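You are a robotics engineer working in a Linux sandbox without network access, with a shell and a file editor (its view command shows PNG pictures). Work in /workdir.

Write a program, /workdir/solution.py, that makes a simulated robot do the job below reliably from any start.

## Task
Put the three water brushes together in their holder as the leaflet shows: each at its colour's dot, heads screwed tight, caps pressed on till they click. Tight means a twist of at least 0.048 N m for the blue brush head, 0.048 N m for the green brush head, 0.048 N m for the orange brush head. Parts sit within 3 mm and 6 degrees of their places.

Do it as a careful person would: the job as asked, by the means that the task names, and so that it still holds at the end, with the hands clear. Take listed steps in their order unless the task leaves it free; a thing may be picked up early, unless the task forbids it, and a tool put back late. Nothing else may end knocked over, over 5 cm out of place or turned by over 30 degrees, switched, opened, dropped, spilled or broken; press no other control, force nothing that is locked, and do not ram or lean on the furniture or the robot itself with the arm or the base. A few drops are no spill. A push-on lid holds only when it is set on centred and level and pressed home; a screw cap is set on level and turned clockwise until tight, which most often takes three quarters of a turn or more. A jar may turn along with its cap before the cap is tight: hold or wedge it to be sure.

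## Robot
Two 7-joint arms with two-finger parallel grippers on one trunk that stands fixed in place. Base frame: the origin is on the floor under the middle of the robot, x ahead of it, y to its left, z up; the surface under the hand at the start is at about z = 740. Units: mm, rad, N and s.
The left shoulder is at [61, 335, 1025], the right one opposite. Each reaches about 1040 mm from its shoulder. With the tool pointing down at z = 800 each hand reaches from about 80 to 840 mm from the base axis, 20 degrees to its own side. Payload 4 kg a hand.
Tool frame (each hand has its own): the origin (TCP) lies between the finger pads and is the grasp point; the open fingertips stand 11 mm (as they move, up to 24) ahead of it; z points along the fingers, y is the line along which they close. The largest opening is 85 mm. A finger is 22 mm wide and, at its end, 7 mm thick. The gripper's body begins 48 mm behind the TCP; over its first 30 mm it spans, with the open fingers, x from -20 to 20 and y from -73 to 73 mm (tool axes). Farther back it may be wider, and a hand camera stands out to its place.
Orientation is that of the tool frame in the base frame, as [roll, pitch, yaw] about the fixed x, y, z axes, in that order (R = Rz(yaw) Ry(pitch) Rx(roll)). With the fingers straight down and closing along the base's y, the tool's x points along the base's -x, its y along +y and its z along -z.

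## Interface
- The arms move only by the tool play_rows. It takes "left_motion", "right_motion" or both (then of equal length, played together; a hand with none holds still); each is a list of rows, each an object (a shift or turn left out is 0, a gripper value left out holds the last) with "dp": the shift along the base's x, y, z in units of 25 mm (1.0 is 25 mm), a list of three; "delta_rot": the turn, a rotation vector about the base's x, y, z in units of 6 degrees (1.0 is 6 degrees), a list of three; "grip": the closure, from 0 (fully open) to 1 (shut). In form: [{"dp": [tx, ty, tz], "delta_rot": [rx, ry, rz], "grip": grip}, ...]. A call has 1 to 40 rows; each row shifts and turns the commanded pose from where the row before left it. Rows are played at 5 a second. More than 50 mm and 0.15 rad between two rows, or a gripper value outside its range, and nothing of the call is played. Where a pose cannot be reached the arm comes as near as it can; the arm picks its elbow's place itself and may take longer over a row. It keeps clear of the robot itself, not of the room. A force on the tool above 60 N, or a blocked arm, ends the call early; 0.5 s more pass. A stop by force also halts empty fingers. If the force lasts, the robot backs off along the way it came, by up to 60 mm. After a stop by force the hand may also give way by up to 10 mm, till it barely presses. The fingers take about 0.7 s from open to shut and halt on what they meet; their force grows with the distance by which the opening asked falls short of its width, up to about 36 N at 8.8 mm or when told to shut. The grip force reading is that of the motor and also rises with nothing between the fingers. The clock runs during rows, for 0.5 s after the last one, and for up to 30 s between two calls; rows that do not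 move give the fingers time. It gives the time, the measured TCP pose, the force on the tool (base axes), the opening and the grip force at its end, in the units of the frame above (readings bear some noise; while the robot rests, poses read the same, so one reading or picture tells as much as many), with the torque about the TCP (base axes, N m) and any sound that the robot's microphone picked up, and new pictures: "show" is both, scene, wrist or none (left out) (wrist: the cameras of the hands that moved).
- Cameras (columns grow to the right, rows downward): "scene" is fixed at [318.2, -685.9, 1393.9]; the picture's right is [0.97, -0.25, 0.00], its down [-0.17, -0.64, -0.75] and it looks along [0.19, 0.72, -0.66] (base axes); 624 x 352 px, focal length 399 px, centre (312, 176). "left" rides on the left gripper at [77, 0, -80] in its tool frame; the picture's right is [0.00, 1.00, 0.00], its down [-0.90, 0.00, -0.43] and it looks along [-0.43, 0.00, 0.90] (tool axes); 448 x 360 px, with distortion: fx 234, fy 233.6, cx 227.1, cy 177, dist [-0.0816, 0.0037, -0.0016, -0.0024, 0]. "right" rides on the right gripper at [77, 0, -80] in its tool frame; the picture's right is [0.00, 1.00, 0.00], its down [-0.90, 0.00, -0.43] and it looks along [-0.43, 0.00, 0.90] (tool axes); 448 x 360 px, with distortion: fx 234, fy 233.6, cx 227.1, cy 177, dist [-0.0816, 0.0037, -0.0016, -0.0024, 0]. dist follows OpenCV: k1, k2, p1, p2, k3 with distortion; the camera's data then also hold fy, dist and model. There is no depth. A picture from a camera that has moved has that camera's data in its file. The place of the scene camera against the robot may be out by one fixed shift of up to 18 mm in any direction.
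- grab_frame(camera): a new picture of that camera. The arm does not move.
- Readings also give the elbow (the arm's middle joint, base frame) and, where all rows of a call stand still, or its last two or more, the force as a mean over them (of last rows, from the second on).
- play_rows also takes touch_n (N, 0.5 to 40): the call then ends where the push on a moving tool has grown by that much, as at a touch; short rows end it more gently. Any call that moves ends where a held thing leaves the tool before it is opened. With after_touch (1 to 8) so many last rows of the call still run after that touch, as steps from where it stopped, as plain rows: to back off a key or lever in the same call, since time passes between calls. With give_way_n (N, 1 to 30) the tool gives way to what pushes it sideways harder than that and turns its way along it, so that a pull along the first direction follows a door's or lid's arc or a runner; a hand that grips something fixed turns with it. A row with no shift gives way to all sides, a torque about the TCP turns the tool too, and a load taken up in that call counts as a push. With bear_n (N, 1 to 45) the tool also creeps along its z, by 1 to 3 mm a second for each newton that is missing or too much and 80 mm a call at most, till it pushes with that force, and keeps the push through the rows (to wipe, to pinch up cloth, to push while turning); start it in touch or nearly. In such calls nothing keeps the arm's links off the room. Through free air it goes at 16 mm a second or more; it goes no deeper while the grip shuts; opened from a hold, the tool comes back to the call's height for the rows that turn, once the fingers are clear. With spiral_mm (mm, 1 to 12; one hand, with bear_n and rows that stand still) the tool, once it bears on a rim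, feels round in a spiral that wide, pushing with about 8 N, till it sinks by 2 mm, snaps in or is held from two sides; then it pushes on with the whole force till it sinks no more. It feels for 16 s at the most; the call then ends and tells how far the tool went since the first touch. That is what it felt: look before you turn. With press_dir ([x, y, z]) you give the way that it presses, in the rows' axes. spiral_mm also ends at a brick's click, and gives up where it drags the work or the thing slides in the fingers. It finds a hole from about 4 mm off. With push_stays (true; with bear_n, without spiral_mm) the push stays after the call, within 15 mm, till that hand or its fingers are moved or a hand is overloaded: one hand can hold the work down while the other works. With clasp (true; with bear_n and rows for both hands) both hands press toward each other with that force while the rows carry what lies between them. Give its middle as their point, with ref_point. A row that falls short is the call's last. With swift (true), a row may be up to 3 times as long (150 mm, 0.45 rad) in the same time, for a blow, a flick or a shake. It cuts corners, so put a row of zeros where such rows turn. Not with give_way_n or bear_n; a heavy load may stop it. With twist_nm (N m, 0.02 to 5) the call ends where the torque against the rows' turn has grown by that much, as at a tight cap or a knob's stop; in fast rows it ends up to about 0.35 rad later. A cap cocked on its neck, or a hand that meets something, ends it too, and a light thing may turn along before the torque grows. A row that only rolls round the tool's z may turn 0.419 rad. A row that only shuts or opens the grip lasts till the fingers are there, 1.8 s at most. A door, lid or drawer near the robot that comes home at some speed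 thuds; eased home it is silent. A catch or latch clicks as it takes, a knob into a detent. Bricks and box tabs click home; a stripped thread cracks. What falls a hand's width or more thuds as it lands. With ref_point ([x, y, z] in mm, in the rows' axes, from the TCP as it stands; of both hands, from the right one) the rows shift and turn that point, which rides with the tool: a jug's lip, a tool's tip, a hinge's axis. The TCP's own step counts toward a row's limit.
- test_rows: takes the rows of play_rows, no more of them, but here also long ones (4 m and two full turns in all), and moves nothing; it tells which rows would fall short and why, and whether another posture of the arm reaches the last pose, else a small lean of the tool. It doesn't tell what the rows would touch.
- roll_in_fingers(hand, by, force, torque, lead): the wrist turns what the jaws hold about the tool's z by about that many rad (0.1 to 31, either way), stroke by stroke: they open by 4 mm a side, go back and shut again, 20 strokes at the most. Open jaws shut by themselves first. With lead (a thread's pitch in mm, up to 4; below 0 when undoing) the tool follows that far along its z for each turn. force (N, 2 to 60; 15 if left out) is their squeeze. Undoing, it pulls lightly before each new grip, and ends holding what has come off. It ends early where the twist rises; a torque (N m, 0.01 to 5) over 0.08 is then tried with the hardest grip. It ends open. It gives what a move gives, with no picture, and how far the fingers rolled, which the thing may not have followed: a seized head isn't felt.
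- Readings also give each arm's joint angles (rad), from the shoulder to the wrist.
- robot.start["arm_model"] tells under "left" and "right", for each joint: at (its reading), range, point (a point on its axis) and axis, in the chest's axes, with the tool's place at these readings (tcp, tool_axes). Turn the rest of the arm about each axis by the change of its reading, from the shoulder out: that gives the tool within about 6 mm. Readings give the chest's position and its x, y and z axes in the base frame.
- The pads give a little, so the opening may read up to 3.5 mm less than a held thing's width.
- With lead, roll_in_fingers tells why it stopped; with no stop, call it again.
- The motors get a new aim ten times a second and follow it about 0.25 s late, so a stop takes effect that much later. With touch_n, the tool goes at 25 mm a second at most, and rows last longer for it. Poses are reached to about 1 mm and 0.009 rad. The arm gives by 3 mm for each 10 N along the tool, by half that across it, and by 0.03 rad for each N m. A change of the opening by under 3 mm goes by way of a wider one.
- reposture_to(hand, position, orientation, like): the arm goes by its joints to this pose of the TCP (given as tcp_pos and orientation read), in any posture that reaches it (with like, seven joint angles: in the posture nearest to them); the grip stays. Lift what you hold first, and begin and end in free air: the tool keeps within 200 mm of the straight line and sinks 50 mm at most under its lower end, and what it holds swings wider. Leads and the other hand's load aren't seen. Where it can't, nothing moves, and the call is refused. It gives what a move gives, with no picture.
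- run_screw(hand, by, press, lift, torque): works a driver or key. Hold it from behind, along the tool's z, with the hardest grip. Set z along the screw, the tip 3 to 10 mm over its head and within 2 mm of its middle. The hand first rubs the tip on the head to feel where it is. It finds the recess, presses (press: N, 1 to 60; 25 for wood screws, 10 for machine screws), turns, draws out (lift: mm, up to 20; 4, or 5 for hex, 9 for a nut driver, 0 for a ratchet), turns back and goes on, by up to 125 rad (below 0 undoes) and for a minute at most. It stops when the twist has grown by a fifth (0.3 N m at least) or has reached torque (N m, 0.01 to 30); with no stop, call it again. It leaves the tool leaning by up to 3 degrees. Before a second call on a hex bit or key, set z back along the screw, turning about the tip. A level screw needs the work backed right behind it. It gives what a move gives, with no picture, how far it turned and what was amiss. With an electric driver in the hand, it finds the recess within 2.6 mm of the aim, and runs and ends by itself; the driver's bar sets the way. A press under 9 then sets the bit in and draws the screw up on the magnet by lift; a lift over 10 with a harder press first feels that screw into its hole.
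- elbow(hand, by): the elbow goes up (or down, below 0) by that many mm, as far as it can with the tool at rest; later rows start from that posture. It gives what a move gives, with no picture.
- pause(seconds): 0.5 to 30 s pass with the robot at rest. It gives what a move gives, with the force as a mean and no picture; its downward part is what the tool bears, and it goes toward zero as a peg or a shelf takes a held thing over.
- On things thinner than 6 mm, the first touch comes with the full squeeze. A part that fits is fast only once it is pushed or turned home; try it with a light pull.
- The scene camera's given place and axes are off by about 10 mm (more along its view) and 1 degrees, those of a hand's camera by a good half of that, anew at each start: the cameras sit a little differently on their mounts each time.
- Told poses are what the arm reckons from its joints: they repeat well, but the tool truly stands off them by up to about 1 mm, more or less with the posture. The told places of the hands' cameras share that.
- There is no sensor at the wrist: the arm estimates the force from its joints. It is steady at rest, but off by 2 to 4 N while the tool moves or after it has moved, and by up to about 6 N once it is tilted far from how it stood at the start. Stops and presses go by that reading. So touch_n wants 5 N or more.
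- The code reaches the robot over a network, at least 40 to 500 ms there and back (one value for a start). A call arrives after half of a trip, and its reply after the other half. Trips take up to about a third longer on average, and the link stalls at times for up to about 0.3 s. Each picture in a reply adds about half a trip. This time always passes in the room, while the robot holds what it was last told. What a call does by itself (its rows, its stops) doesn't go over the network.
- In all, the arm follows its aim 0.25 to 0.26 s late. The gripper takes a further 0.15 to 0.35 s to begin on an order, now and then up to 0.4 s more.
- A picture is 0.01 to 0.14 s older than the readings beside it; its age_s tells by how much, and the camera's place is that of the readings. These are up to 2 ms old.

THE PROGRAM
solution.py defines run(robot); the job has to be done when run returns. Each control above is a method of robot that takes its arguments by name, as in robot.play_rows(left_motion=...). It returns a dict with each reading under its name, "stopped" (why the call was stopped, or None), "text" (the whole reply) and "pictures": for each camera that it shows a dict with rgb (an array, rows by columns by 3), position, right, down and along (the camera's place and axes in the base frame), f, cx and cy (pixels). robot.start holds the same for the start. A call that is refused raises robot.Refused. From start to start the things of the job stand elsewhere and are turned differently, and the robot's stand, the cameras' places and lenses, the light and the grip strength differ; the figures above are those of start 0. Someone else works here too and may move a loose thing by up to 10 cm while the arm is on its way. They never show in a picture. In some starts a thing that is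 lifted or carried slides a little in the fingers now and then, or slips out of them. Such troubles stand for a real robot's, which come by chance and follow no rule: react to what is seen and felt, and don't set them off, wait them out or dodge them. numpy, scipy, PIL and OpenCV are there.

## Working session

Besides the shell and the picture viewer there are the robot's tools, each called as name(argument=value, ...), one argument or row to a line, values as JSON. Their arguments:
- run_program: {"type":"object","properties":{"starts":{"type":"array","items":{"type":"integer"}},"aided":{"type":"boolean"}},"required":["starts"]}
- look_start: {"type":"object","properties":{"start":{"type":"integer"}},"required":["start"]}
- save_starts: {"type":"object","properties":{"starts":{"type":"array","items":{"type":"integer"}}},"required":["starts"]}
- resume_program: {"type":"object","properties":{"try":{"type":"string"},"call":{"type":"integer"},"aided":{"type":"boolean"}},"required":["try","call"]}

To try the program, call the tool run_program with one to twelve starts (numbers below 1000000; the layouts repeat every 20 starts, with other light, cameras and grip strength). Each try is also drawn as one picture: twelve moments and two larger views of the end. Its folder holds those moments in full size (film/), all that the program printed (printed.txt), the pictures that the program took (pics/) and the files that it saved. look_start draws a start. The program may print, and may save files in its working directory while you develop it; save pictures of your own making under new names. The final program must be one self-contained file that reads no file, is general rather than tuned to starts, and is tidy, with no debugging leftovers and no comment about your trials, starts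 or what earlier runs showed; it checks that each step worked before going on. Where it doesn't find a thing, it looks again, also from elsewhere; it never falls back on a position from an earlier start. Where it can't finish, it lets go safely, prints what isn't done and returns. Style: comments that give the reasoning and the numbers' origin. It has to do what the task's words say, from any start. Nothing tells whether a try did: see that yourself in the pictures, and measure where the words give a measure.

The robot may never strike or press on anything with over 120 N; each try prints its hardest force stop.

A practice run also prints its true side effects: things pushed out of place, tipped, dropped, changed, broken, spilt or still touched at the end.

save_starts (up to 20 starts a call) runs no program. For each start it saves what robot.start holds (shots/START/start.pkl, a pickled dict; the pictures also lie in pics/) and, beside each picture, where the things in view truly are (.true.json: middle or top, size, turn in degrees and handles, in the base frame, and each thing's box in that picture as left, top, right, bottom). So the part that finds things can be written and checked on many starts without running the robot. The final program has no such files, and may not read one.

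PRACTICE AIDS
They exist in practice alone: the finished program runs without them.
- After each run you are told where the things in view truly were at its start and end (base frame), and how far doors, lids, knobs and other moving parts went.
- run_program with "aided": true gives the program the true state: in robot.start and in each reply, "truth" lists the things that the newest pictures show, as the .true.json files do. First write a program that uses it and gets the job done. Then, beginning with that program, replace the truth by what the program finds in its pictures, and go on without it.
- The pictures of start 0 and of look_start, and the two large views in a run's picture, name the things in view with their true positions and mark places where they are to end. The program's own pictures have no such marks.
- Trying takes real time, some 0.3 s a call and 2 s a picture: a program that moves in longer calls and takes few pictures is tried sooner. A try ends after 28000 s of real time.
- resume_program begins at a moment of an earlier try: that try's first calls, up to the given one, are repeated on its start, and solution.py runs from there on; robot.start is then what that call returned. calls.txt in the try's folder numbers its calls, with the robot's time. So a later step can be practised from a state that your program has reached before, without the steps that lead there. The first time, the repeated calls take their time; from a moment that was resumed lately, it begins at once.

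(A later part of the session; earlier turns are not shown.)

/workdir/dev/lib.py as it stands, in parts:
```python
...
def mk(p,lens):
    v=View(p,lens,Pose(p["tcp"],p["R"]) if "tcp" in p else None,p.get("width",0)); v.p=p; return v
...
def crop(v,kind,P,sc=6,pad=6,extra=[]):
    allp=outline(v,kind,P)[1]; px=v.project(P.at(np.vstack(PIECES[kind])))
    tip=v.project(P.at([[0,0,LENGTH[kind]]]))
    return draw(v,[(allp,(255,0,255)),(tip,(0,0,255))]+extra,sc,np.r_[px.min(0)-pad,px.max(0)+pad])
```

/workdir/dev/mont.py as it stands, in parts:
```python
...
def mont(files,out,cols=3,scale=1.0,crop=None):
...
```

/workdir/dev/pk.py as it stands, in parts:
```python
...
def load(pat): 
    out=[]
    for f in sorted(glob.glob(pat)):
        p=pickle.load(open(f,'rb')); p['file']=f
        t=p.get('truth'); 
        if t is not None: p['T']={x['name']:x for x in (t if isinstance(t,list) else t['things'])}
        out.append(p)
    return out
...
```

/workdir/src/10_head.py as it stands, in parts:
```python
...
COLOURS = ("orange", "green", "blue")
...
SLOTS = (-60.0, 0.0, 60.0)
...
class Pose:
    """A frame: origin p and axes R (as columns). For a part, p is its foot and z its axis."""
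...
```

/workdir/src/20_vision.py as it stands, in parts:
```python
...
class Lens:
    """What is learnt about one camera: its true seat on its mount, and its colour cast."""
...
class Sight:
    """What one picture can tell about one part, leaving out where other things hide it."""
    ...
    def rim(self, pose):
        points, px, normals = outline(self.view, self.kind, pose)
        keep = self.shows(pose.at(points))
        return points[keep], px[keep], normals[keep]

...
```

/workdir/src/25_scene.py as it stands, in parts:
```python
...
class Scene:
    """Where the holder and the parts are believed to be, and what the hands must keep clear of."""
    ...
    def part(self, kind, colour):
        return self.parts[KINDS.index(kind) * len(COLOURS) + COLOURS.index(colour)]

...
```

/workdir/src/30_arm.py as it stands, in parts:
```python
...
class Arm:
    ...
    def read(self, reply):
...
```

```bash
cd /workdir; cat dev/hook.py dev/lib.py dev/build.sh dev/t5.py dev/t6.py dev/pk.py dev/mont.py; ls runs runs/010*
```

```text
# ============================ dev hook
import pickle as _pk, functools as _ft, traceback as _tb, builtins as _bi
np.set_printoptions(suppress=True,precision=1,linewidth=250)
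_log=open('log.txt','w'); _S={'t':0,'T':{},'n':0,'d':0}
def L(*a): _bi.print('%6.1f'%_S['t'],' '*_S['d'],*a,file=_log,flush=True)
def print(*a): L('PRINT',*a); _bi.print('%.0f'%_S['t'],*a)
def _tp(part):
    t=_S['T'].get(f'{part.colour} brush {part.kind}')
    return None if t is None else (t['centre'],t['yaw'],t['tilt'],t['foot_top_z'][0])
def _est(part):
    P=part.pose
    return None if P is None else (P.along(LENGTH[part.kind]/2).round(1).tolist(),round(heading(P.axis)) if P.lean>1 else 0,round(P.lean,1))
def _f(a):
    if isinstance(a,Part): return a.name
    if isinstance(a,Arm): return a.name
    if isinstance(a,Plan): return f'Plan({a.cost:.2f} {a.arm.name} {a.grip} {a.opening} {a.purpose} {a.goal})'
    if isinstance(a,View): return f'v{getattr(a,"n",0)}'
    if isinstance(a,Pose): return f'P{a.p}'
    if isinstance(a,(list,tuple)): return '['+','.join(map(_f,a))+']'
    return str(a)
def _wrap(cls,name,after=None,before=True):
    fn=getattr(cls,name)
    @_ft.wraps(fn)
    def w(self,*a,**k):
        if before: L(name,getattr(self,'name',''),*map(_f,a),k or '')
        _S['d']+=1
        try: r=fn(self,*a,**k)
        except Exception as e:
            if not isinstance(e,Trouble): L(_tb.format_exc())
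            raise
        finally: _S['d']-=1
        if after: after(self,r,*a)
        return r
    setattr(cls,name,w)
_read=Arm.read
def _r(self,reply):
    _S['t']=reply['clock']; n=self.name
    ex=[l[:150] for l in reply['text'].split('\n') if l and not l.startswith(('clock','left_','right_','chest','left joints allow','right joints allow'))]
    try: return _read(self,reply)
    finally: L('.',n[0],self.stance,'w',self.opening,'F',reply[n+'_contact_force'],'j',np.degrees(reply[n+'_joint angles']).round().astype(int).tolist(),'el',np.round(reply[n+'_elbow']).astype(int).tolist(),*ex)
Arm.read=_r
def _look(self):
    r=self.robot.grab_frame(camera=self.name); p=r['pictures'][self.name]
    v=View(p,self.lens,self.tool,self.opening); _S['n']+=1; v.n=_S['n']
    if 'truth' in r: _S['T']={t['name']:t for t in r['truth']}
    sc=self.scene
    _pk.dump(dict(p,cam=self.name,tcp=self.tool.p,R=self.tool.R,width=self.opening,truth=r.get('truth'),seat=self.lens.seat,cast=self.lens.cast,
        holder=(sc.holder.p,sc.holder.R),parts=[(q.pose and (q.pose.p,q.pose.R),q.done) for q in sc.parts]),open('v%03d.pkl'%v.n,'wb'))
    L('LOOK',v.n,*(['load',self.load.part.name,_est(self.load.part),'true',_tp(self.load.part)] if self.load else []))
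    return v
Arm.look=_look
for _n in ('find','take','mount','put_down','screw','check_mouth','park','advance'):
    if hasattr(Job,_n): _wrap(Job,_n)
_wrap(Job,'learn_camera',lambda j,r,a:L('CAL',a.name,a.lens.seat*[1,1,1,57,57,57],j.scene.holder.p,round(heading(j.scene.holder.R[:,0]),2),_S['T'].get('brush holder',{}).get('centre')))
def _conf(j,r,part,view):
    s=[Sight(j.scene,view,part)]; L('CONF',part.name,_est(part),_tp(part),'m %.2f r %.2f'%(match(s,part.pose),j.scene.rival_match(s,part.pose)))
_wrap(Job,'confirm',_conf,False)
_wrap(Job,'seat_in_view',lambda j,r,part,*a:L('SEAT',part.name,r.p,'nominal',j.scene.seat(part.kind,part.colour).p,'true',_tp(j.scene.part('barrel',part.colour))),False)
_wrap(Scene,'search',lambda s,r,part,views:L('SEARCH',part.name,_f(views),r and (r.along(LENGTH[part.kind]/2),round(r.lean),'%.2f'%match([Sight(s,v,part) for v in views],r)),_tp(part)),False)
_wrap(Sight,'foot_offset',lambda s,r,*a:L('FOOT',r and round(r,2)),False)
_wrap(Arm,'reaches',lambda s,r,c:None if r else L('NOREACH',_f(c)),False)
_wrap(Arm,'feel',lambda s,r,*a:s.load and L('FELT',s.load.part.name,'foot over seat %.1f'%(s.load.part.pose.p[2]-s.scene.seat(s.load.part.kind,s.load.part.colour).p[2]),r))
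import sys,glob,time; sys.path.insert(0,'/workdir/dev')
from pk import *
for f in sorted(glob.glob('/workdir/src/[1-2]*.py')): exec(compile(open(f).read(),f,'exec'))
np.set_printoptions(suppress=True,precision=2,linewidth=200)
def mk(p,lens):
    v=View(p,lens,Pose(p["tcp"],p["R"]) if "tcp" in p else None,p.get("width",0)); v.p=p; return v
def calib(ps,verbose=False):
    lens=Lens(); vs=[]; ev=[]; first=None
    for p in ps:
        v=mk(p,lens); g=spot_holder(v,792)
        if g is None: 
            if verbose: print('no holder',p['file'])
            continue
        if first is None: learn_cast(v,g[0]); first=g=spot_holder(v,792)
        vs.append(v); ev.append(g[2])
    H,w=calibrate(vs,ev,Pose(first[0].p,about_z(heading(first[0].R[:,0]))))
    return lens,H,first[1],w,vs,ev
def draw(v,items,sc=3,box=None):
    im=cv2.resize(np.ascontiguousarray(v.rgb[:,:,::-1]).astype(np.uint8),None,fx=sc,fy=sc,interpolation=cv2.INTER_CUBIC)
    for px,c in items:
        for q in px: cv2.circle(im,tuple(np.round((q+.5)*sc-.5).astype(int).clip(-9999,9999).tolist()),0 if sc<4 else 1,c,-1)
    if box is not None:
        x0,y0,x1,y1=[int(max(0,b*sc)) for b in box]; im=im[y0:y1,x0:x1]
    return im
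def true_pose(t,kind):
    c=np.array(t['centre'],float); ft=t['foot_top_z']
    if t['tilt']<20:
        return Pose([c[0],c[1],ft[0]],about_z(t['yaw']+90))
    R=about_z(t['yaw']+90)@about_y(90)
    return Pose(np.r_[c[:2],(ft[0]+ft[1])/2]-R[:,2]*LENGTH[kind]/2,R)
def lens_of(s,cam):
    c=pickle.load(open('/workdir/dev/cal.pkl','rb'))[s,cam]; l=Lens(); l.seat,l.cast=c[0],c[1]; return l,Pose(c[2],c[3])
def crop(v,kind,P,sc=6,pad=6,extra=[]):
    allp=outline(v,kind,P)[1]; px=v.project(P.at(np.vstack(PIECES[kind])))
    tip=v.project(P.at([[0,0,LENGTH[kind]]]))
    return draw(v,[(allp,(255,0,255)),(tip,(0,0,255))]+extra,sc,np.r_[px.min(0)-pad,px.max(0)+pad])
#!/bin/bash
cd /workdir
cat src/10_head.py > solution.py; printf '\n\n' >> solution.py; cat src/[2-9]*.py >> solution.py
[ "$1" = final ] || cat dev/hook.py >> solution.py
python3 -c "import ast;ast.parse(open('/workdir/solution.py').read())" && wc -l solution.py
exec(open('/workdir/dev/lib.py').read())
for s in (13,14,1,5,7,10,15,17):
    sc=Scene(); lens,H=lens_of(s,'right'); sc.holder=H; sc.slot=dict(zip(COLOURS,SLOTS))
    ps=load(f'runs/008_start{s}/p*.pkl'); o=[]
    for i,p in enumerate(ps):
        if p['name']!='held': continue
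        nm=min((n for n in p['T'] if n.endswith(('head','cap'))),key=lambda n:np.linalg.norm(np.array(p['T'][n]['centre'])[:2]-p['tcp'][:2]))
        col,_,kind=nm.split(); part=sc.part(kind,col)
        v0=mk(ps[i-1],lens); v=mk(p,lens); w=mk(ps[i+1],lens)
        P=sc.refit([Sight(sc,v0,part)],true_pose(p['T'][nm],kind)); held=v.tool.inverse()*P; held.p[1]=0
        a=Sight(sc,v,part); b=Sight(sc,w,part); A=v.tool*held; B=w.tool*held
        f=lambda x:'None' if x is None else f'{x:.1f}'
        o.append(f"{col[0]}{kind[0]} {f(a.foot_offset(A))}>{f(b.foot_offset(B))} m{match([a],A):.2f}>{match([b],B):.2f} w{p['width']}>{ps[i+1]['width']}")
    print(s,' | '.join(o))
exec(open('/workdir/dev/lib.py').read())
for f in sorted(glob.glob('/workdir/src/[3-9]*.py')): exec(compile(open(f).read(),f,'exec'))
import json
np.set_printoptions(precision=0)
class Fake:
    class Refused(Exception): pass
    def test_rows(s,**k): return {'text':'every row is in reach'}
def layout(s):
    r=Fake(); r.start=pickle.load(open(f'shots/{s}/start.pkl','rb')); T={}
    for f in glob.glob(f'shots/{s}/pics/*.true.json'):
        t=json.load(open(f)); t=t if isinstance(t,list) else t['things']
        for x in t: T[x['name']]=x
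    j=Job(r); sc=j.scene; sc.holder=Pose(np.array(T['brush holder']['centre'])+[0,0,17]); sc.slot=dict(zip(COLOURS,SLOTS))
    for p in sc.parts:
        t=T.get(f'{p.colour} brush {p.kind}')
        if t: p.pose=sc.rested(p.kind,true_pose(t,p.kind))
    return j
if __name__=='__main__':
  for s in range(20):
    j=layout(s); sc=j.scene; o=[]; t0=time.time()
    for p in sc.parts:
        if p.pose is None: o.append('?'); continue
        busy=j.arms[p.kind!='barrel']
        pl=next(plans(p,j.arms,busy),None)
        o.append('NONE' if pl is None else f"{pl.arm.name[0]}{pl.purpose[0]}{pl.cost:.1f}/{pl.grip[4]:.0f}"+('n' if pl.opening<30 else '')+('' if plan_works(pl,p) else '!'))
        p.pose=sc.seat(p.kind,p.colour); p.done=True
    print(s,sc.holder.p[:2],*o,round(time.time()-t0,1))
import pickle,glob,cv2,numpy as np,sys
sys.path.insert(0,'/workdir/dev')
from mont import mont
def load(pat): 
    out=[]
    for f in sorted(glob.glob(pat)):
        p=pickle.load(open(f,'rb')); p['file']=f
        t=p.get('truth'); 
        if t is not None: p['T']={x['name']:x for x in (t if isinstance(t,list) else t['things'])}
        out.append(p)
    return out
def bgr(p): return np.ascontiguousarray(p['rgb'][:,:,::-1])
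import sys,cv2,numpy as np,glob
def mont(files,out,cols=3,scale=1.0,crop=None):
    ims=[]
    for f in files:
        im=cv2.imread(f) if isinstance(f,str) else f.copy()
        if crop: im=im[crop[1]:crop[3],crop[0]:crop[2]]
        im=cv2.resize(im,None,fx=scale,fy=scale,interpolation=cv2.INTER_CUBIC)
        if isinstance(f,str): cv2.putText(im,f.split('/')[-1][:-4],(3,14),0,0.5,(0,0,255),1)
        ims.append(im)
    h=max(i.shape[0] for i in ims); w=max(i.shape[1] for i in ims)
    ims=[cv2.copyMakeBorder(i,0,h-i.shape[0],0,w-i.shape[1],0) for i in ims]
    while len(ims)%cols: ims.append(np.zeros_like(ims[0]))
    cv2.imwrite(out,np.vstack([np.hstack(ims[i:i+cols]) for i in range(0,len(ims),cols)]))
if __name__=='__main__':
    mont(sys.argv[4:],sys.argv[1],int(sys.argv[2]),float(sys.argv[3]))
runs:
002_start0
003_start0
004_start18
005_start18
006_start18
007_start18
008_start1
008_start10
008_start13
008_start14
008_start15
008_start17
008_start5
008_start7
009_start0
010_start0
010_start10
010_start13
010_start15

runs/010_start0:
calls.txt
film
film.png
log.txt
pics
printed.txt
solution.py
v001.pkl
v002.pkl
v003.pkl
v004.pkl
v005.pkl
v006.pkl
v007.pkl
v008.pkl
v009.pkl
v010.pkl
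v011.pkl
v012.pkl
v013.pkl
v014.pkl
v015.pkl
v016.pkl
v017.pkl
v018.pkl
v019.pkl
v020.pkl
v021.pkl
v022.pkl
v023.pkl
v024.pkl
v025.pkl
v026.pkl
v027.pkl
v028.pkl
v029.pkl
v030.pkl
v031.pkl
v032.pkl
v033.pkl
v034.pkl
v035.pkl
v036.pkl
v037.pkl
v038.pkl
v039.pkl
v040.pkl
v041.pkl
v042.pkl
v043.pkl
v044.pkl
v045.pkl
v046.pkl
v047.pkl
v048.pkl
v049.pkl
v050.pkl
v051.pkl
v052.pkl
v053.pkl
v054.pkl
v055.pkl
v056.pkl
v057.pkl
v058.pkl
v059.pkl
v060.pkl
v061.pkl
v062.pkl
v063.pkl
v064.pkl
v065.pkl
v066.pkl
v067.pkl
v068.pkl
v069.pkl
v070.pkl
v071.pkl
v072.pkl
v073.pkl
v074.pkl
v075.pkl
v076.pkl
v077.pkl

runs/010_start10:
calls.txt
film
film.png
log.txt
pics
printed.txt
solution.py
v001.pkl
v002.pkl
v003.pkl
v004.pkl
v005.pkl
v006.pkl
v007.pkl
v008.pkl
v009.pkl
v010.pkl
v011.pkl
v012.pkl
v013.pkl
v014.pkl
v015.pkl
v016.pkl
v017.pkl
v018.pkl
v019.pkl
v020.pkl
v021.pkl
v022.pkl
v023.pkl
v024.pkl
v025.pkl
v026.pkl
v027.pkl
v028.pkl
v029.pkl
v030.pkl
v031.pkl
v032.pkl
v033.pkl
v034.pkl
v035.pkl
v036.pkl
v037.pkl
v038.pkl
v039.pkl
v040.pkl
v041.pkl
v042.pkl
v043.pkl
v044.pkl
v045.pkl
v046.pkl
v047.pkl
v048.pkl
v049.pkl
v050.pkl
v051.pkl
v052.pkl
v053.pkl
v054.pkl
v055.pkl
v056.pkl
v057.pkl
v058.pkl
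v059.pkl
v060.pkl
v061.pkl
v062.pkl
v063.pkl
v064.pkl
v065.pkl
v066.pkl
v067.pkl
v068.pkl
v069.pkl
v070.pkl
v071.pkl
v072.pkl
v073.pkl
v074.pkl
v075.pkl
v076.pkl
v077.pkl
v078.pkl
v079.pkl
v080.pkl
v081.pkl
v082.pkl
v083.pkl
v084.pkl
v085.pkl
v086.pkl
v087.pkl
v088.pkl
v089.pkl
v090.pkl
v091.pkl
v092.pkl
v093.pkl
v094.pkl
v095.pkl
v096.pkl

runs/010_start13:
calls.txt
film
film.png
log.txt
pics
printed.txt
solution.py
v001.pkl
v002.pkl
v003.pkl
v004.pkl
v005.pkl
v006.pkl
v007.pkl
v008.pkl
v009.pkl
v010.pkl
v011.pkl
v012.pkl
v013.pkl
v014.pkl
v015.pkl
v016.pkl
v017.pkl
v018.pkl
v019.pkl
v020.pkl
v021.pkl
v022.pkl
v023.pkl
v024.pkl
v025.pkl
v026.pkl
v027.pkl
v028.pkl
v029.pkl
v030.pkl
v031.pkl
v032.pkl
v033.pkl
v034.pkl
v035.pkl
v036.pkl
v037.pkl
v038.pkl
v039.pkl
v040.pkl
v041.pkl
v042.pkl
v043.pkl
v044.pkl
v045.pkl
v046.pkl
v047.pkl
v048.pkl
v049.pkl
v050.pkl
v051.pkl
v052.pkl
v053.pkl
v054.pkl
v055.pkl
v056.pkl
v057.pkl
v058.pkl
v059.pkl
v060.pkl
v061.pkl
v062.pkl
v063.pkl
v064.pkl
v065.pkl
v066.pkl

runs/010_start15:
calls.txt
film
film.png
log.txt
pics
printed.txt
solution.py
v001.pkl
v002.pkl
v003.pkl
v004.pkl
v005.pkl
v006.pkl
v007.pkl
v008.pkl
v009.pkl
v010.pkl
v011.pkl
v012.pkl
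v013.pkl
v014.pkl
v015.pkl
v016.pkl
v017.pkl
v018.pkl
v019.pkl
v020.pkl
v021.pkl
v022.pkl
v023.pkl
v024.pkl
v025.pkl
v026.pkl
v027.pkl
v028.pkl
v029.pkl
v030.pkl
v031.pkl
v032.pkl
v033.pkl
v034.pkl
v035.pkl
v036.pkl
v037.pkl
v038.pkl
v039.pkl
v040.pkl
v041.pkl
v042.pkl
v043.pkl
v044.pkl
v045.pkl
v046.pkl
v047.pkl
v048.pkl
v049.pkl
v050.pkl
v051.pkl
v052.pkl
v053.pkl
v054.pkl
v055.pkl
v056.pkl
v057.pkl
v058.pkl
v059.pkl
v060.pkl
v061.pkl
v062.pkl
v063.pkl
v064.pkl
v065.pkl
v066.pkl
v067.pkl
v068.pkl
v069.pkl
v070.pkl
v071.pkl
v072.pkl
v073.pkl
v074.pkl
v075.pkl
v076.pkl
v077.pkl
v078.pkl
```

```bash
cd /workdir; for s in 0 10 13 15; do echo == $s; grep -E "LOOK.*load|FOOT|PRINT" runs/010_start$s/log.txt | cut -c1-200 | sed 's/  */ /g' | awk '/FOOT/{printf " %s %s\n",$2,$3; next} /PRINT/{print; next} {printf "%s",$0}' | cut -c1-190 | sed 's/np.float64//g'; done | head -150
```

```text
== 0
 81.3 LOOK 17 load orange barrel ([514.4, 140.9, 763.5], 0, 90.0) true ([514.0, 141.0, 764.0], -90.0, 90, 758.0) FOOT 0.47
 87.8 LOOK 18 load orange barrel ([535.0, -89.5, 869.9], 0, 0.5) true ([534.0, -90.0, 870.0], -90.0, 0, 820.0) FOOT 2.62
 119.5 LOOK 22 load green barrel ([514.3, 281.4, 763.5], 1, 90.0) true ([514.0, 281.0, 765.0], -90.0, 90, 758.0) FOOT 0.57
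 125.2 LOOK 23 load green barrel ([535.0, -29.2, 870.2], 0, 0.4) true ([534.0, -29.0, 870.0], -90.0, 1, 821.0) FOOT 3.11
 125.2 PRINT Trying again: the green barrel has slid in the fingers.
 149.3 LOOK 26 load green barrel ([423.6, -23.6, 763.5], 120, 90.0) true ([424.0, -25.0, 765.0], 30.0, 90, 758.0) FOOT 0.03
 156.1 LOOK 27 load green barrel ([534.8, -29.5, 870.5], 0, 0.1) true ([533.0, -30.0, 869.0], -90.0, 0, 820.0) FOOT 4.4
 156.1 PRINT Trying again: the green barrel has slid in the fingers.
 181.6 LOOK 30 load green barrel ([426.5, 54.7, 763.5], 60, 90.0) true ([426.0, 54.0, 765.0], -30.0, 90, 758.0) FOOT 0.11
 187.4 LOOK 31 load green barrel ([534.6, -28.9, 870.0], 0, 0.2) true ([534.0, -29.0, 869.0], -92.0, 0, 820.0) FOOT 2.99
 187.4 PRINT Trying again: the green barrel has slid in the fingers.
 210.7 LOOK 34 load green barrel ([427.4, 55.0, 763.5], 60, 90.0) true ([427.0, 54.0, 764.0], -30.0, 90, 758.0) FOOT -0.23
 216.5 LOOK 35 load green barrel ([533.4, -29.1, 870.4], 0, 0.2) true ([532.0, -29.0, 870.0], -90.0, 0, 820.0) FOOT 2.65
 216.5 PRINT Trying again: the green barrel has slid in the fingers.
 242.9 LOOK 38 load green barrel ([426.4, 54.8, 763.5], 60, 90.0) true ([426.0, 54.0, 764.0], -30.0, 90, 758.0) FOOT -0.03
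 248.7 LOOK 39 load green barrel ([534.4, -29.5, 869.6], 0, 0.0) true ([533.0, -29.0, 869.0], -90.0, 0, 820.0) FOOT 2.19
 285.7 LOOK 43 load blue barrel ([514.2, 211.0, 763.5], 0, 90.0) true ([514.0, 211.0, 764.0], -90.0, 90, 758.0) FOOT 0.08
 291.3 LOOK 44 load blue barrel ([535.2, 31.2, 870.1], 0, 0.4) true ([534.0, 31.0, 870.0], -90.0, 1, 821.0) FOOT 1.44
 321.8 LOOK 48 load orange head ([441.4, -304.5, 783.8], 0, 0.0) true ([442.0, -304.0, 784.0], 77.0, 0, 758.0) FOOT -0.8
 326.4 LOOK 49 load orange head ([535.5, -89.6, 920.5], 0, 0.2) true ([535.0, -90.0, 921.0], 148.0, 0, 895.0) FOOT 0.49
 458.1 LOOK 53 load green head ([465.7, -199.5, 783.8], 0, 0.2) true ([466.0, -200.0, 784.0], -90.0, 1, 758.0) FOOT -0.66
 462.1 LOOK 54 load green head ([535.5, -29.4, 919.9], 0, 0.4) true ([536.0, -29.0, 921.0], -105.0, 0, 895.0) FOOT None
 462.1 PRINT Trying again: the green head has slid in the fingers.
 474.9 PRINT Trying again: the right arm did not get where it was sent.
 487.3 LOOK 57 load green head ([607.9, -28.0, 783.8], 0, 0.4) true ([608.0, -29.0, 784.0], -165.0, 0, 758.0) FOOT -0.52
 490.3 LOOK 58 load green head ([534.7, -30.1, 921.3], 0, 0.3) true ([534.0, -31.0, 921.0], -165.0, 1, 895.0) FOOT -1.12
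 617.7 LOOK 62 load blue head ([426.0, -371.9, 783.8], 0, 0.4) true ([425.0, -372.0, 784.0], 124.0, 1, 758.0) FOOT -0.24
 623.0 LOOK 63 load blue head ([534.1, 29.9, 920.7], 0, 0.3) true ([534.0, 29.0, 921.0], 126.0, 0, 895.0) FOOT -0.59
 743.5 PRINT Trying again: the way to the orange cap has changed.
 758.8 LOOK 68 load orange cap ([642.6, -191.2, 778.8], 0, 0.0) true ([642.0, -192.0, 779.0], 71.0, 0, 758.0) FOOT 0.13
 761.9 LOOK 69 load orange cap ([535.5, -89.5, 959.1], 0, 0.2) true ([535.0, -90.0, 959.0], 62.0, 0, 938.0) FOOT 0.12
 782.5 PRINT Trying again: the right arm did not get where it was sent.
 793.6 LOOK 72 load green cap ([537.3, -346.7, 778.8], 0, 0.2) true ([536.0, -348.0, 779.0], 143.0, 0, 758.0) FOOT -0.75
 798.4 LOOK 73 load green cap ([535.9, -29.8, 958.8], 0, 0.3) true ([535.0, -31.0, 959.0], 152.0, 0, 938.0) FOOT -0.5
 816.0 PRINT Trying again: the right arm did not get where it was sent.
 831.5 LOOK 76 load blue cap ([480.6, -232.1, 778.8], 0, 0.2) true ([480.0, -232.0, 779.0], -74.0, 0, 758.0) FOOT -0.5
 835.9 LOOK 77 load blue cap ([535.0, 31.3, 959.0], 0, 0.0) true ([535.0, 31.0, 959.0], -77.0, 0, 938.0) FOOT 0.26
 857.4 PRINT Trying again: the right arm did not get where it was sent.
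 861.6 PRINT All three brushes are put together.
== 10
 73.2 LOOK 17 load orange barrel ([415.4, 290.6, 763.1], 0, 90.0) true ([415.0, 290.0, 764.0], -90.0, 90, 758.0) FOOT 0.37
 86.4 LOOK 18 load orange barrel ([438.1, 60.7, 868.9], 0, 0.2) true ([436.0, 60.0, 868.0], -90.0, 0, 819.0) FOOT 2.66
 117.0 LOOK 22 load green barrel ([414.6, 430.5, 763.1], 0, 90.0) true ([414.0, 430.0, 765.0], -90.0, 90, 758.0) FOOT 0.06
 125.2 LOOK 23 load green barrel ([437.3, 120.0, 870.6], 0, 0.2) true ([439.0, 119.0, 870.0], 90.0, 0, 820.0) FOOT 4.43
 125.2 PRINT Trying again: the green barrel has slid in the fingers.
 148.0 LOOK 26 load green barrel ([507.1, 285.0, 763.1], 90, 90.0) true ([507.0, 284.0, 765.0], 0.0, 90, 758.0) FOOT 0.14
 154.1 LOOK 27 load green barrel ([436.2, 120.5, 869.5], 0, 0.2) true ([437.0, 120.0, 870.0], 91.0, 0, 820.0) FOOT 2.72
 154.1 PRINT Trying again: the green barrel has slid in the fingers.
 180.6 LOOK 30 load green barrel ([507.8, 285.4, 763.1], 90, 90.0) true ([508.0, 285.0, 764.0], 0.0, 90, 758.0) FOOT 0.46
 186.7 LOOK 31 load green barrel ([436.7, 120.4, 870.0], 0, 0.2) true ([438.0, 120.0, 870.0], 90.0, 0, 820.0) FOOT 3.09
 186.7 PRINT Trying again: the green barrel has slid in the fingers.
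 210.1 LOOK 34 load green barrel ([506.8, 285.6, 763.1], 90, 90.0) true ([507.0, 285.0, 764.0], 0.0, 90, 758.0) FOOT -0.19
 216.2 LOOK 35 load green barrel ([436.6, 121.3, 870.2], 0, 0.2) true ([437.0, 120.0, 870.0], 90.0, 0, 821.0) FOOT 2.39
 216.2 PRINT Trying again: the green barrel has slid in the fingers.
 240.4 LOOK 38 load green barrel ([507.0, 285.5, 763.1], 90, 90.0) true ([507.0, 285.0, 765.0], 0.0, 90, 758.0) FOOT 0.22
 246.6 LOOK 39 load green barrel ([435.0, 121.0, 869.9], 0, 0.1) true ([436.0, 120.0, 870.0], 89.0, 0, 820.0) FOOT 2.83
 246.6 PRINT Trying again: the green barrel has slid in the fingers.
 273.8 LOOK 42 load green barrel ([507.3, 284.4, 763.1], 90, 90.0) true ([507.0, 284.0, 765.0], 0.0, 90, 758.0) FOOT -0.73
 279.9 LOOK 43 load green barrel ([437.2, 121.4, 869.6], 0, 0.2) true ([438.0, 121.0, 870.0], 91.0, 0, 820.0) FOOT 2.54
 279.9 PRINT Trying again: the green barrel has slid in the fingers.
 307.9 LOOK 46 load green barrel ([507.4, 285.6, 763.1], 90, 90.0) true ([507.0, 285.0, 765.0], 0.0, 90, 758.0) FOOT 0.15
 313.9 LOOK 47 load green barrel ([436.3, 121.0, 869.5], 0, 0.1) true ([437.0, 120.0, 870.0], 90.0, 0, 820.0) FOOT 3.01
 313.9 PRINT Trying again: the green barrel has slid in the fingers.
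 338.5 LOOK 50 load green barrel ([507.4, 284.8, 763.1], 90, 90.0) true ([507.0, 284.0, 764.0], 0.0, 90, 758.0) FOOT -0.46
 344.7 LOOK 51 load green barrel ([435.5, 120.0, 869.3], 0, 0.3) true ([436.0, 119.0, 870.0], 90.0, 1, 820.0) FOOT 2.41
 344.7 PRINT Trying again: the green barrel has slid in the fingers.
 365.5 LOOK 54 load green barrel ([507.2, 286.0, 763.1], 90, 90.0) true ([507.0, 286.0, 765.0], 0.0, 90, 758.0) FOOT 0.12
 371.6 LOOK 55 load green barrel ([436.6, 119.7, 869.9], 0, 0.3) true ([438.0, 119.0, 870.0], 90.0, 1, 820.0) FOOT 2.82
 371.6 PRINT Trying again: the green barrel has slid in the fingers.
 396.1 LOOK 58 load green barrel ([507.4, 286.1, 763.1], 90, 90.0) true ([508.0, 286.0, 764.0], 0.0, 90, 758.0) FOOT -0.14
 402.2 LOOK 59 load green barrel ([437.3, 119.7, 869.5], 0, 0.2) true ([438.0, 119.0, 870.0], 89.0, 0, 820.0) FOOT 2.66
 402.2 PRINT Trying again: the green barrel has slid in the fingers.
 430.1 LOOK 62 load blue barrel ([414.8, 360.8, 763.1], 0, 90.0) true ([414.0, 360.0, 765.0], -90.0, 90, 758.0) FOOT 0.02
 438.2 LOOK 63 load blue barrel ([436.8, 180.1, 870.1], 0, 0.2) true ([438.0, 179.0, 869.0], 90.0, 0, 820.0) FOOT 3.74
 438.2 PRINT Trying again: the blue barrel has slid in the fingers.
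 453.1 PRINT Trying again: the left arm did not get where it was sent.
 458.8 PRINT Trying again: the left arm did not get where it was sent.
 471.1 LOOK 67 load blue barrel ([426.6, 304.9, 763.1], 89, 90.0) true ([427.0, 305.0, 764.0], 0.0, 90, 758.0) FOOT -0.24
 477.4 LOOK 68 load blue barrel ([435.8, 181.8, 869.8], 0, 0.3) true ([437.0, 181.0, 870.0], 90.0, 0, 820.0) FOOT 2.86
 477.4 PRINT Trying again: the blue barrel has slid in the fingers.
 501.7 LOOK 71 load blue barrel ([428.2, 305.1, 763.1], 90, 90.0) true ([428.0, 304.0, 764.0], 0.0, 90, 758.0) FOOT 1.43
 502.9 PRINT Trying again: the left arm did not get where it was sent.
 512.5 PRINT Trying again: the left arm did not get where it was sent.
 522.5 LOOK 74 load blue barrel ([428.7, 305.5, 763.1], 91, 90.0) true ([429.0, 305.0, 765.0], 0.0, 90, 758.0) FOOT -0.41
 528.6 LOOK 75 load blue barrel ([436.5, 179.9, 870.2], 0, 0.1) true ([438.0, 179.0, 870.0], 90.0, 0, 821.0) FOOT 3.0
 528.6 PRINT Trying again: the blue barrel has slid in the fingers.
 552.3 LOOK 78 load blue barrel ([347.1, 265.4, 763.1], 90, 90.0) true ([347.0, 265.0, 765.0], 0.0, 90, 758.0) FOOT -0.16
 558.8 LOOK 79 load blue barrel ([436.9, 180.4, 870.1], 0, 0.3) true ([438.0, 180.0, 870.0], 91.0, 0, 821.0) FOOT 2.87
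 558.8 PRINT Trying again: the blue barrel has slid in the fingers.
 584.1 LOOK 82 load blue barrel ([426.4, 305.4, 763.1], 90, 90.0) true ([427.0, 305.0, 765.0], 0.0, 90, 758.0) FOOT -0.36
 590.4 LOOK 83 load blue barrel ([435.6, 181.0, 870.4], 0, 0.1) true ([437.0, 180.0, 871.0], 90.0, 0, 821.0) FOOT 2.52
 590.4 PRINT Trying again: the blue barrel has slid in the fingers.
 615.8 LOOK 86 load blue barrel ([348.5, 265.6, 763.1], 90, 90.0) true ([349.0, 265.0, 765.0], 0.0, 90, 758.0) FOOT 0.38
 622.3 LOOK 87 load blue barrel ([434.8, 180.9, 870.3], 0, 0.0) true ([436.0, 180.0, 870.0], 90.0, 0, 821.0) FOOT 3.24
 622.3 PRINT Trying again: the blue barrel has slid in the fingers.
 650.0 LOOK 90 load orange head ([280.7, -29.4, 782.6], 0, 0.2) true ([280.0, -30.0, 784.0], -91.0, 0, 758.0) FOOT -0.22
 653.4 LOOK 91 load orange head ([435.9, 60.6, 919.9], 0, 0.0) true ([435.0, 60.0, 921.0], -98.0, 0, 895.0) FOOT 0.33
 788.0 LOOK 95 load orange cap ([489.7, -1.0, 777.6], 0, 0.1) true ([489.0, -2.0, 779.0], 16.0, 0, 758.0) FOOT 0.07
 790.8 LOOK 96 load orange cap ([436.0, 60.7, 957.4], 0, 0.2) true ([436.0, 60.0, 959.0], 15.0, 0, 938.0) FOOT -0.46
 806.0 PRINT Trying again: the left arm did not get where it was sent.
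 809.7 PRINT Not done: green barrel, blue barrel, green head, blue head, green cap, blue cap.
== 13
 83.1 LOOK 17 load orange barrel ([464.1, 139.7, 763.6], 0, 90.0) true ([465.0, 140.0, 765.0], -90.0, 90, 758.0) FOOT 0.75
 88.8 LOOK 18 load orange barrel ([484.4, -90.5, 870.0], 0, 0.3) true ([484.0, -90.0, 870.0], -90.0, 0, 821.0) FOOT 1.43
 123.5 LOOK 22 load green barrel ([463.8, 278.9, 763.6], 1, 90.0) true ([464.0, 279.0, 765.0], -90.0, 90, 758.0) FOOT 0.01
 129.4 LOOK 23 load green barrel ([483.7, -30.0, 869.9], 0, 0.4) true ([483.0, -30.0, 871.0], -90.0, 1, 821.0) FOOT 1.01
 166.5 LOOK 27 load blue barrel ([464.0, 209.7, 763.6], 0, 90.0) true ([465.0, 210.0, 765.0], -90.0, 90, 758.0) FOOT 0.39
 172.7 LOOK 28 load blue barrel ([485.0, 30.7, 870.5], 0, 0.3) true ([484.0, 31.0, 871.0], -90.0, 1, 821.0) FOOT 1.75
 212.3 LOOK 32 load orange head ([461.6, -309.8, 783.5], 0, 0.0) true ([461.0, -310.0, 784.0], -50.0, 0, 758.0) FOOT -0.03
 216.4 LOOK 33 load orange head ([486.4, -89.9, 920.4], 0, 0.3) true ([486.0, -90.0, 921.0], -49.0, 0, 895.0) FOOT -0.79
 230.8 LOOK 34 load orange head ([486.8, -87.5, 897.9], 0, 0.0) true ([487.0, -88.0, 899.0], -49.0, 0, 873.0) FOOT None
 230.8 PRINT Trying again: the orange head has slid in the fingers.
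 255.3 LOOK 37 load orange head ([416.3, -88.7, 783.5], 0, 0.0) true ([416.0, -89.0, 784.0], -140.0, 0, 758.0) FOOT -0.35
 259.1 LOOK 38 load orange head ([486.0, -89.7, 920.2], 0, 0.5) true ([486.0, -90.0, 921.0], -109.0, 0, 895.0) FOOT 0.23
 388.6 LOOK 42 load green head ([339.6, -221.7, 783.5], 0, 0.4) true ([339.0, -222.0, 784.0], -50.0, 0, 758.0) FOOT -0.09
 392.9 LOOK 43 load green head ([486.0, -30.3, 920.7], 0, 0.4) true ([485.0, -30.0, 921.0], -31.0, 1, 895.0) FOOT -0.25
 529.2 LOOK 47 load blue head ([369.5, -360.1, 783.5], 0, 0.1) true ([369.0, -361.0, 784.0], 116.0, 1, 758.0) FOOT 0.22
 534.6 LOOK 48 load blue head ([486.3, 29.8, 920.6], 0, 0.5) true ([486.0, 30.0, 921.0], 110.0, 1, 895.0) FOOT 0.0
 665.4 LOOK 52 load orange cap ([489.4, -162.6, 778.5], 0, 0.1) true ([489.0, -163.0, 779.0], -55.0, 0, 758.0) FOOT -0.07
 668.5 LOOK 53 load orange cap ([486.0, -90.2, 958.5], 0, 0.1) true ([485.0, -91.0, 959.0], -55.0, 0, 938.0) FOOT 0.01
 686.5 PRINT Trying again: the right arm did not get where it was sent.
 728.9 LOOK 58 load green cap ([530.8, -436.1, 746.5], -90, 90.0) true ([531.0, -437.0, 747.0], 179.0, 90, 740.0) FOOT -0.04
 759.0 LOOK 61 load green cap ([538.3, -369.6, 778.5], 0, 0.4) true ([538.0, -369.0, 779.0], -153.0, 0, 758.0) FOOT 0.28
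 764.1 LOOK 62 load green cap ([485.8, -30.0, 959.3], 0, 0.1) true ([485.0, -30.0, 960.0], -144.0, 0, 939.0) FOOT 0.57
 784.7 PRINT Trying again: the right arm did not get where it was sent.
 801.9 LOOK 65 load blue cap ([567.6, -260.9, 778.5], 0, 0.3) true ([567.0, -260.0, 779.0], -155.0, 0, 758.0) FOOT 0.42
 806.8 LOOK 66 load blue cap ([485.7, 30.7, 958.7], 0, 0.2) true ([485.0, 31.0, 959.0], -157.0, 0, 938.0) FOOT 0.38
 828.7 PRINT Trying again: the right arm did not get where it was sent.
 833.1 PRINT All three brushes are put together.
== 15
 80.0 LOOK 17 load orange barrel ([565.4, 89.9, 763.8], 0, 90.0) true ([564.0, 90.0, 765.0], -90.0, 90, 758.0) FOOT 0.22
 99.7 LOOK 20 load orange barrel ([519.7, 83.3, 763.8], 60, 90.0) true ([520.0, 83.0, 764.0], -30.0, 90, 758.0) FOOT -0.17
 105.6 LOOK 21 load orange barrel ([585.7, -139.7, 870.4], 0, 0.2) true ([585.0, -140.0, 870.0], -90.0, 0, 820.0) FOOT 1.42
 138.2 LOOK 25 load green barrel ([565.5, 230.1, 763.8], 0, 90.0) true ([564.0, 230.0, 764.0], -90.0, 90, 758.0) FOOT 0.78
 143.7 LOOK 26 load green barrel ([585.7, -81.1, 871.2], 0, 0.2) true ([585.0, -81.0, 871.0], -90.0, 0, 821.0) FOOT 2.45
 180.1 LOOK 30 load blue barrel ([565.5, 160.2, 763.8], 0, 90.0) true ([565.0, 160.0, 764.0], -90.0, 90, 758.0) FOOT 0.57
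 186.2 LOOK 31 load blue barrel ([585.9, -21.0, 869.5], 0, 0.1) true ([585.0, -21.0, 869.0], -90.0, 0, 819.0) FOOT 2.27
 227.7 LOOK 35 load orange head ([482.6, -353.7, 784.2], 0, 0.0) true ([483.0, -353.0, 784.0], 159.0, 0, 758.0) FOOT -0.41
 231.5 LOOK 36 load orange head ([585.3, -141.2, 920.7], 0, 0.3) true ([586.0, -140.0, 921.0], 147.0, 0, 895.0) FOOT -0.47
 239.6 LOOK 37 load orange head ([585.4, -138.4, 899.2], 0, 0.2) true ([586.0, -137.0, 899.0], 147.0, 0, 873.0) FOOT None
 239.6 PRINT Trying again: the orange head has slid in the fingers.
 262.0 LOOK 40 load orange head ([656.7, -140.2, 784.2], 0, 0.1) true ([658.0, -139.0, 784.0], 99.0, 0, 758.0) FOOT -0.11
 265.1 LOOK 41 load orange head ([584.4, -140.8, 921.7], 0, 0.1) true ([585.0, -140.0, 921.0], 102.0, 0, 895.0) FOOT -0.59
 280.9 LOOK 42 load orange head ([586.9, -138.9, 898.8], 0, 0.5) true ([588.0, -139.0, 899.0], 102.0, 0, 872.0) FOOT None
 280.9 PRINT Trying again: the orange head has slid in the fingers.
 304.7 LOOK 45 load orange head ([656.5, -140.3, 784.2], 0, 0.0) true ([657.0, -140.0, 784.0], 84.0, 0, 758.0) FOOT -0.07
 307.7 LOOK 46 load orange head ([584.5, -140.5, 920.6], 0, 0.3) true ([585.0, -140.0, 920.0], 87.0, 0, 894.0) FOOT -0.24
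 324.6 LOOK 47 load orange head ([587.0, -139.4, 898.0], 0, 0.1) true ([588.0, -139.0, 898.0], 87.0, 0, 872.0) FOOT None
 324.6 PRINT Trying again: the orange head has slid in the fingers.
```

View /workdir/runs/010_start0/film.png

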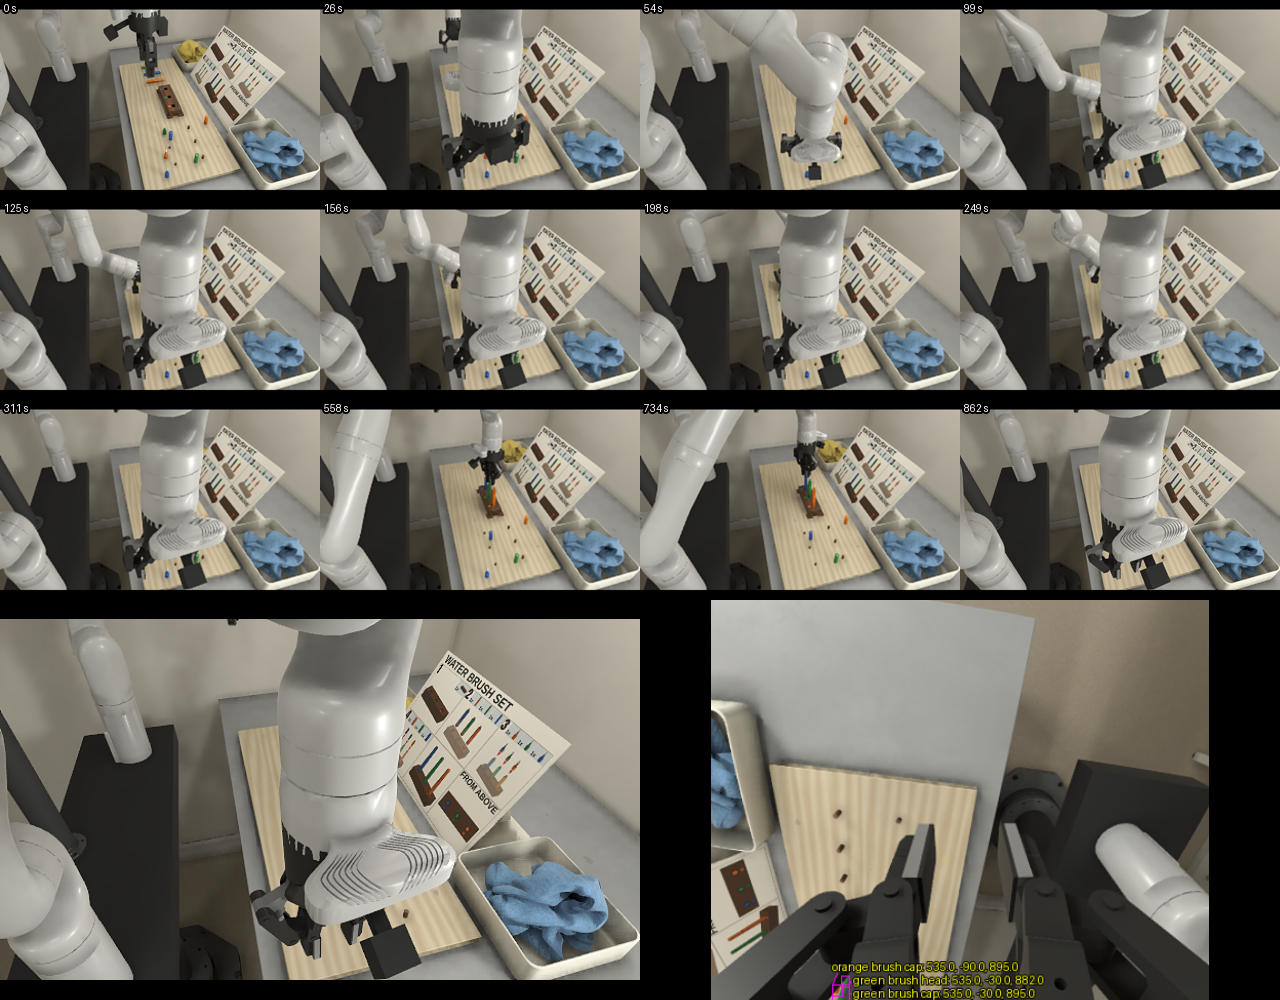

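```bash
cd /workdir; cat >> dev/lib.py <<'EOF'
def restore(run,n):
    p=pickle.load(open(f'/workdir/runs/{run}/v{n:03d}.pkl','rb')); l=Lens(); l.seat,l.cast=p['seat'],p['cast']
    v=mk(p,l); sc=Scene(); sc.holder=Pose(*p['holder']); sc.slot=dict(zip(COLOURS,SLOTS))
    for q,(P,d) in zip(sc.parts,p['parts']): q.pose=P and Pose(*P); q.done=d
    if p.get('truth'): p['T']={x['name']:x for x in p['truth']}
    return sc,v
EOF
cat > dev/t7.py <<'EOF'
exec(open('/workdir/dev/lib.py').read())
ims=[]
for run,n,k,c in [('010_start0',22,'barrel','green'),('010_start0',23,'barrel','green'),('010_start0',26,'barrel','green'),('010_start0',27,'barrel','green'),('010_start0',53,'head','green'),('010_start0',54,'head','green'),('010_start13',33,'head','orange'),('010_start13',34,'head','orange')]:
    sc,v=restore(run,n); part=sc.part(k,c); s=Sight(sc,v,part)
    im=crop(v,k,part.pose,4,15,[(s.rim(part.pose)[1],(0,255,255))]); ims.append(im)
mont(ims,'/tmp/m.png',4)
EOF
python3 dev/t7.py
```

```text
(no output)
```

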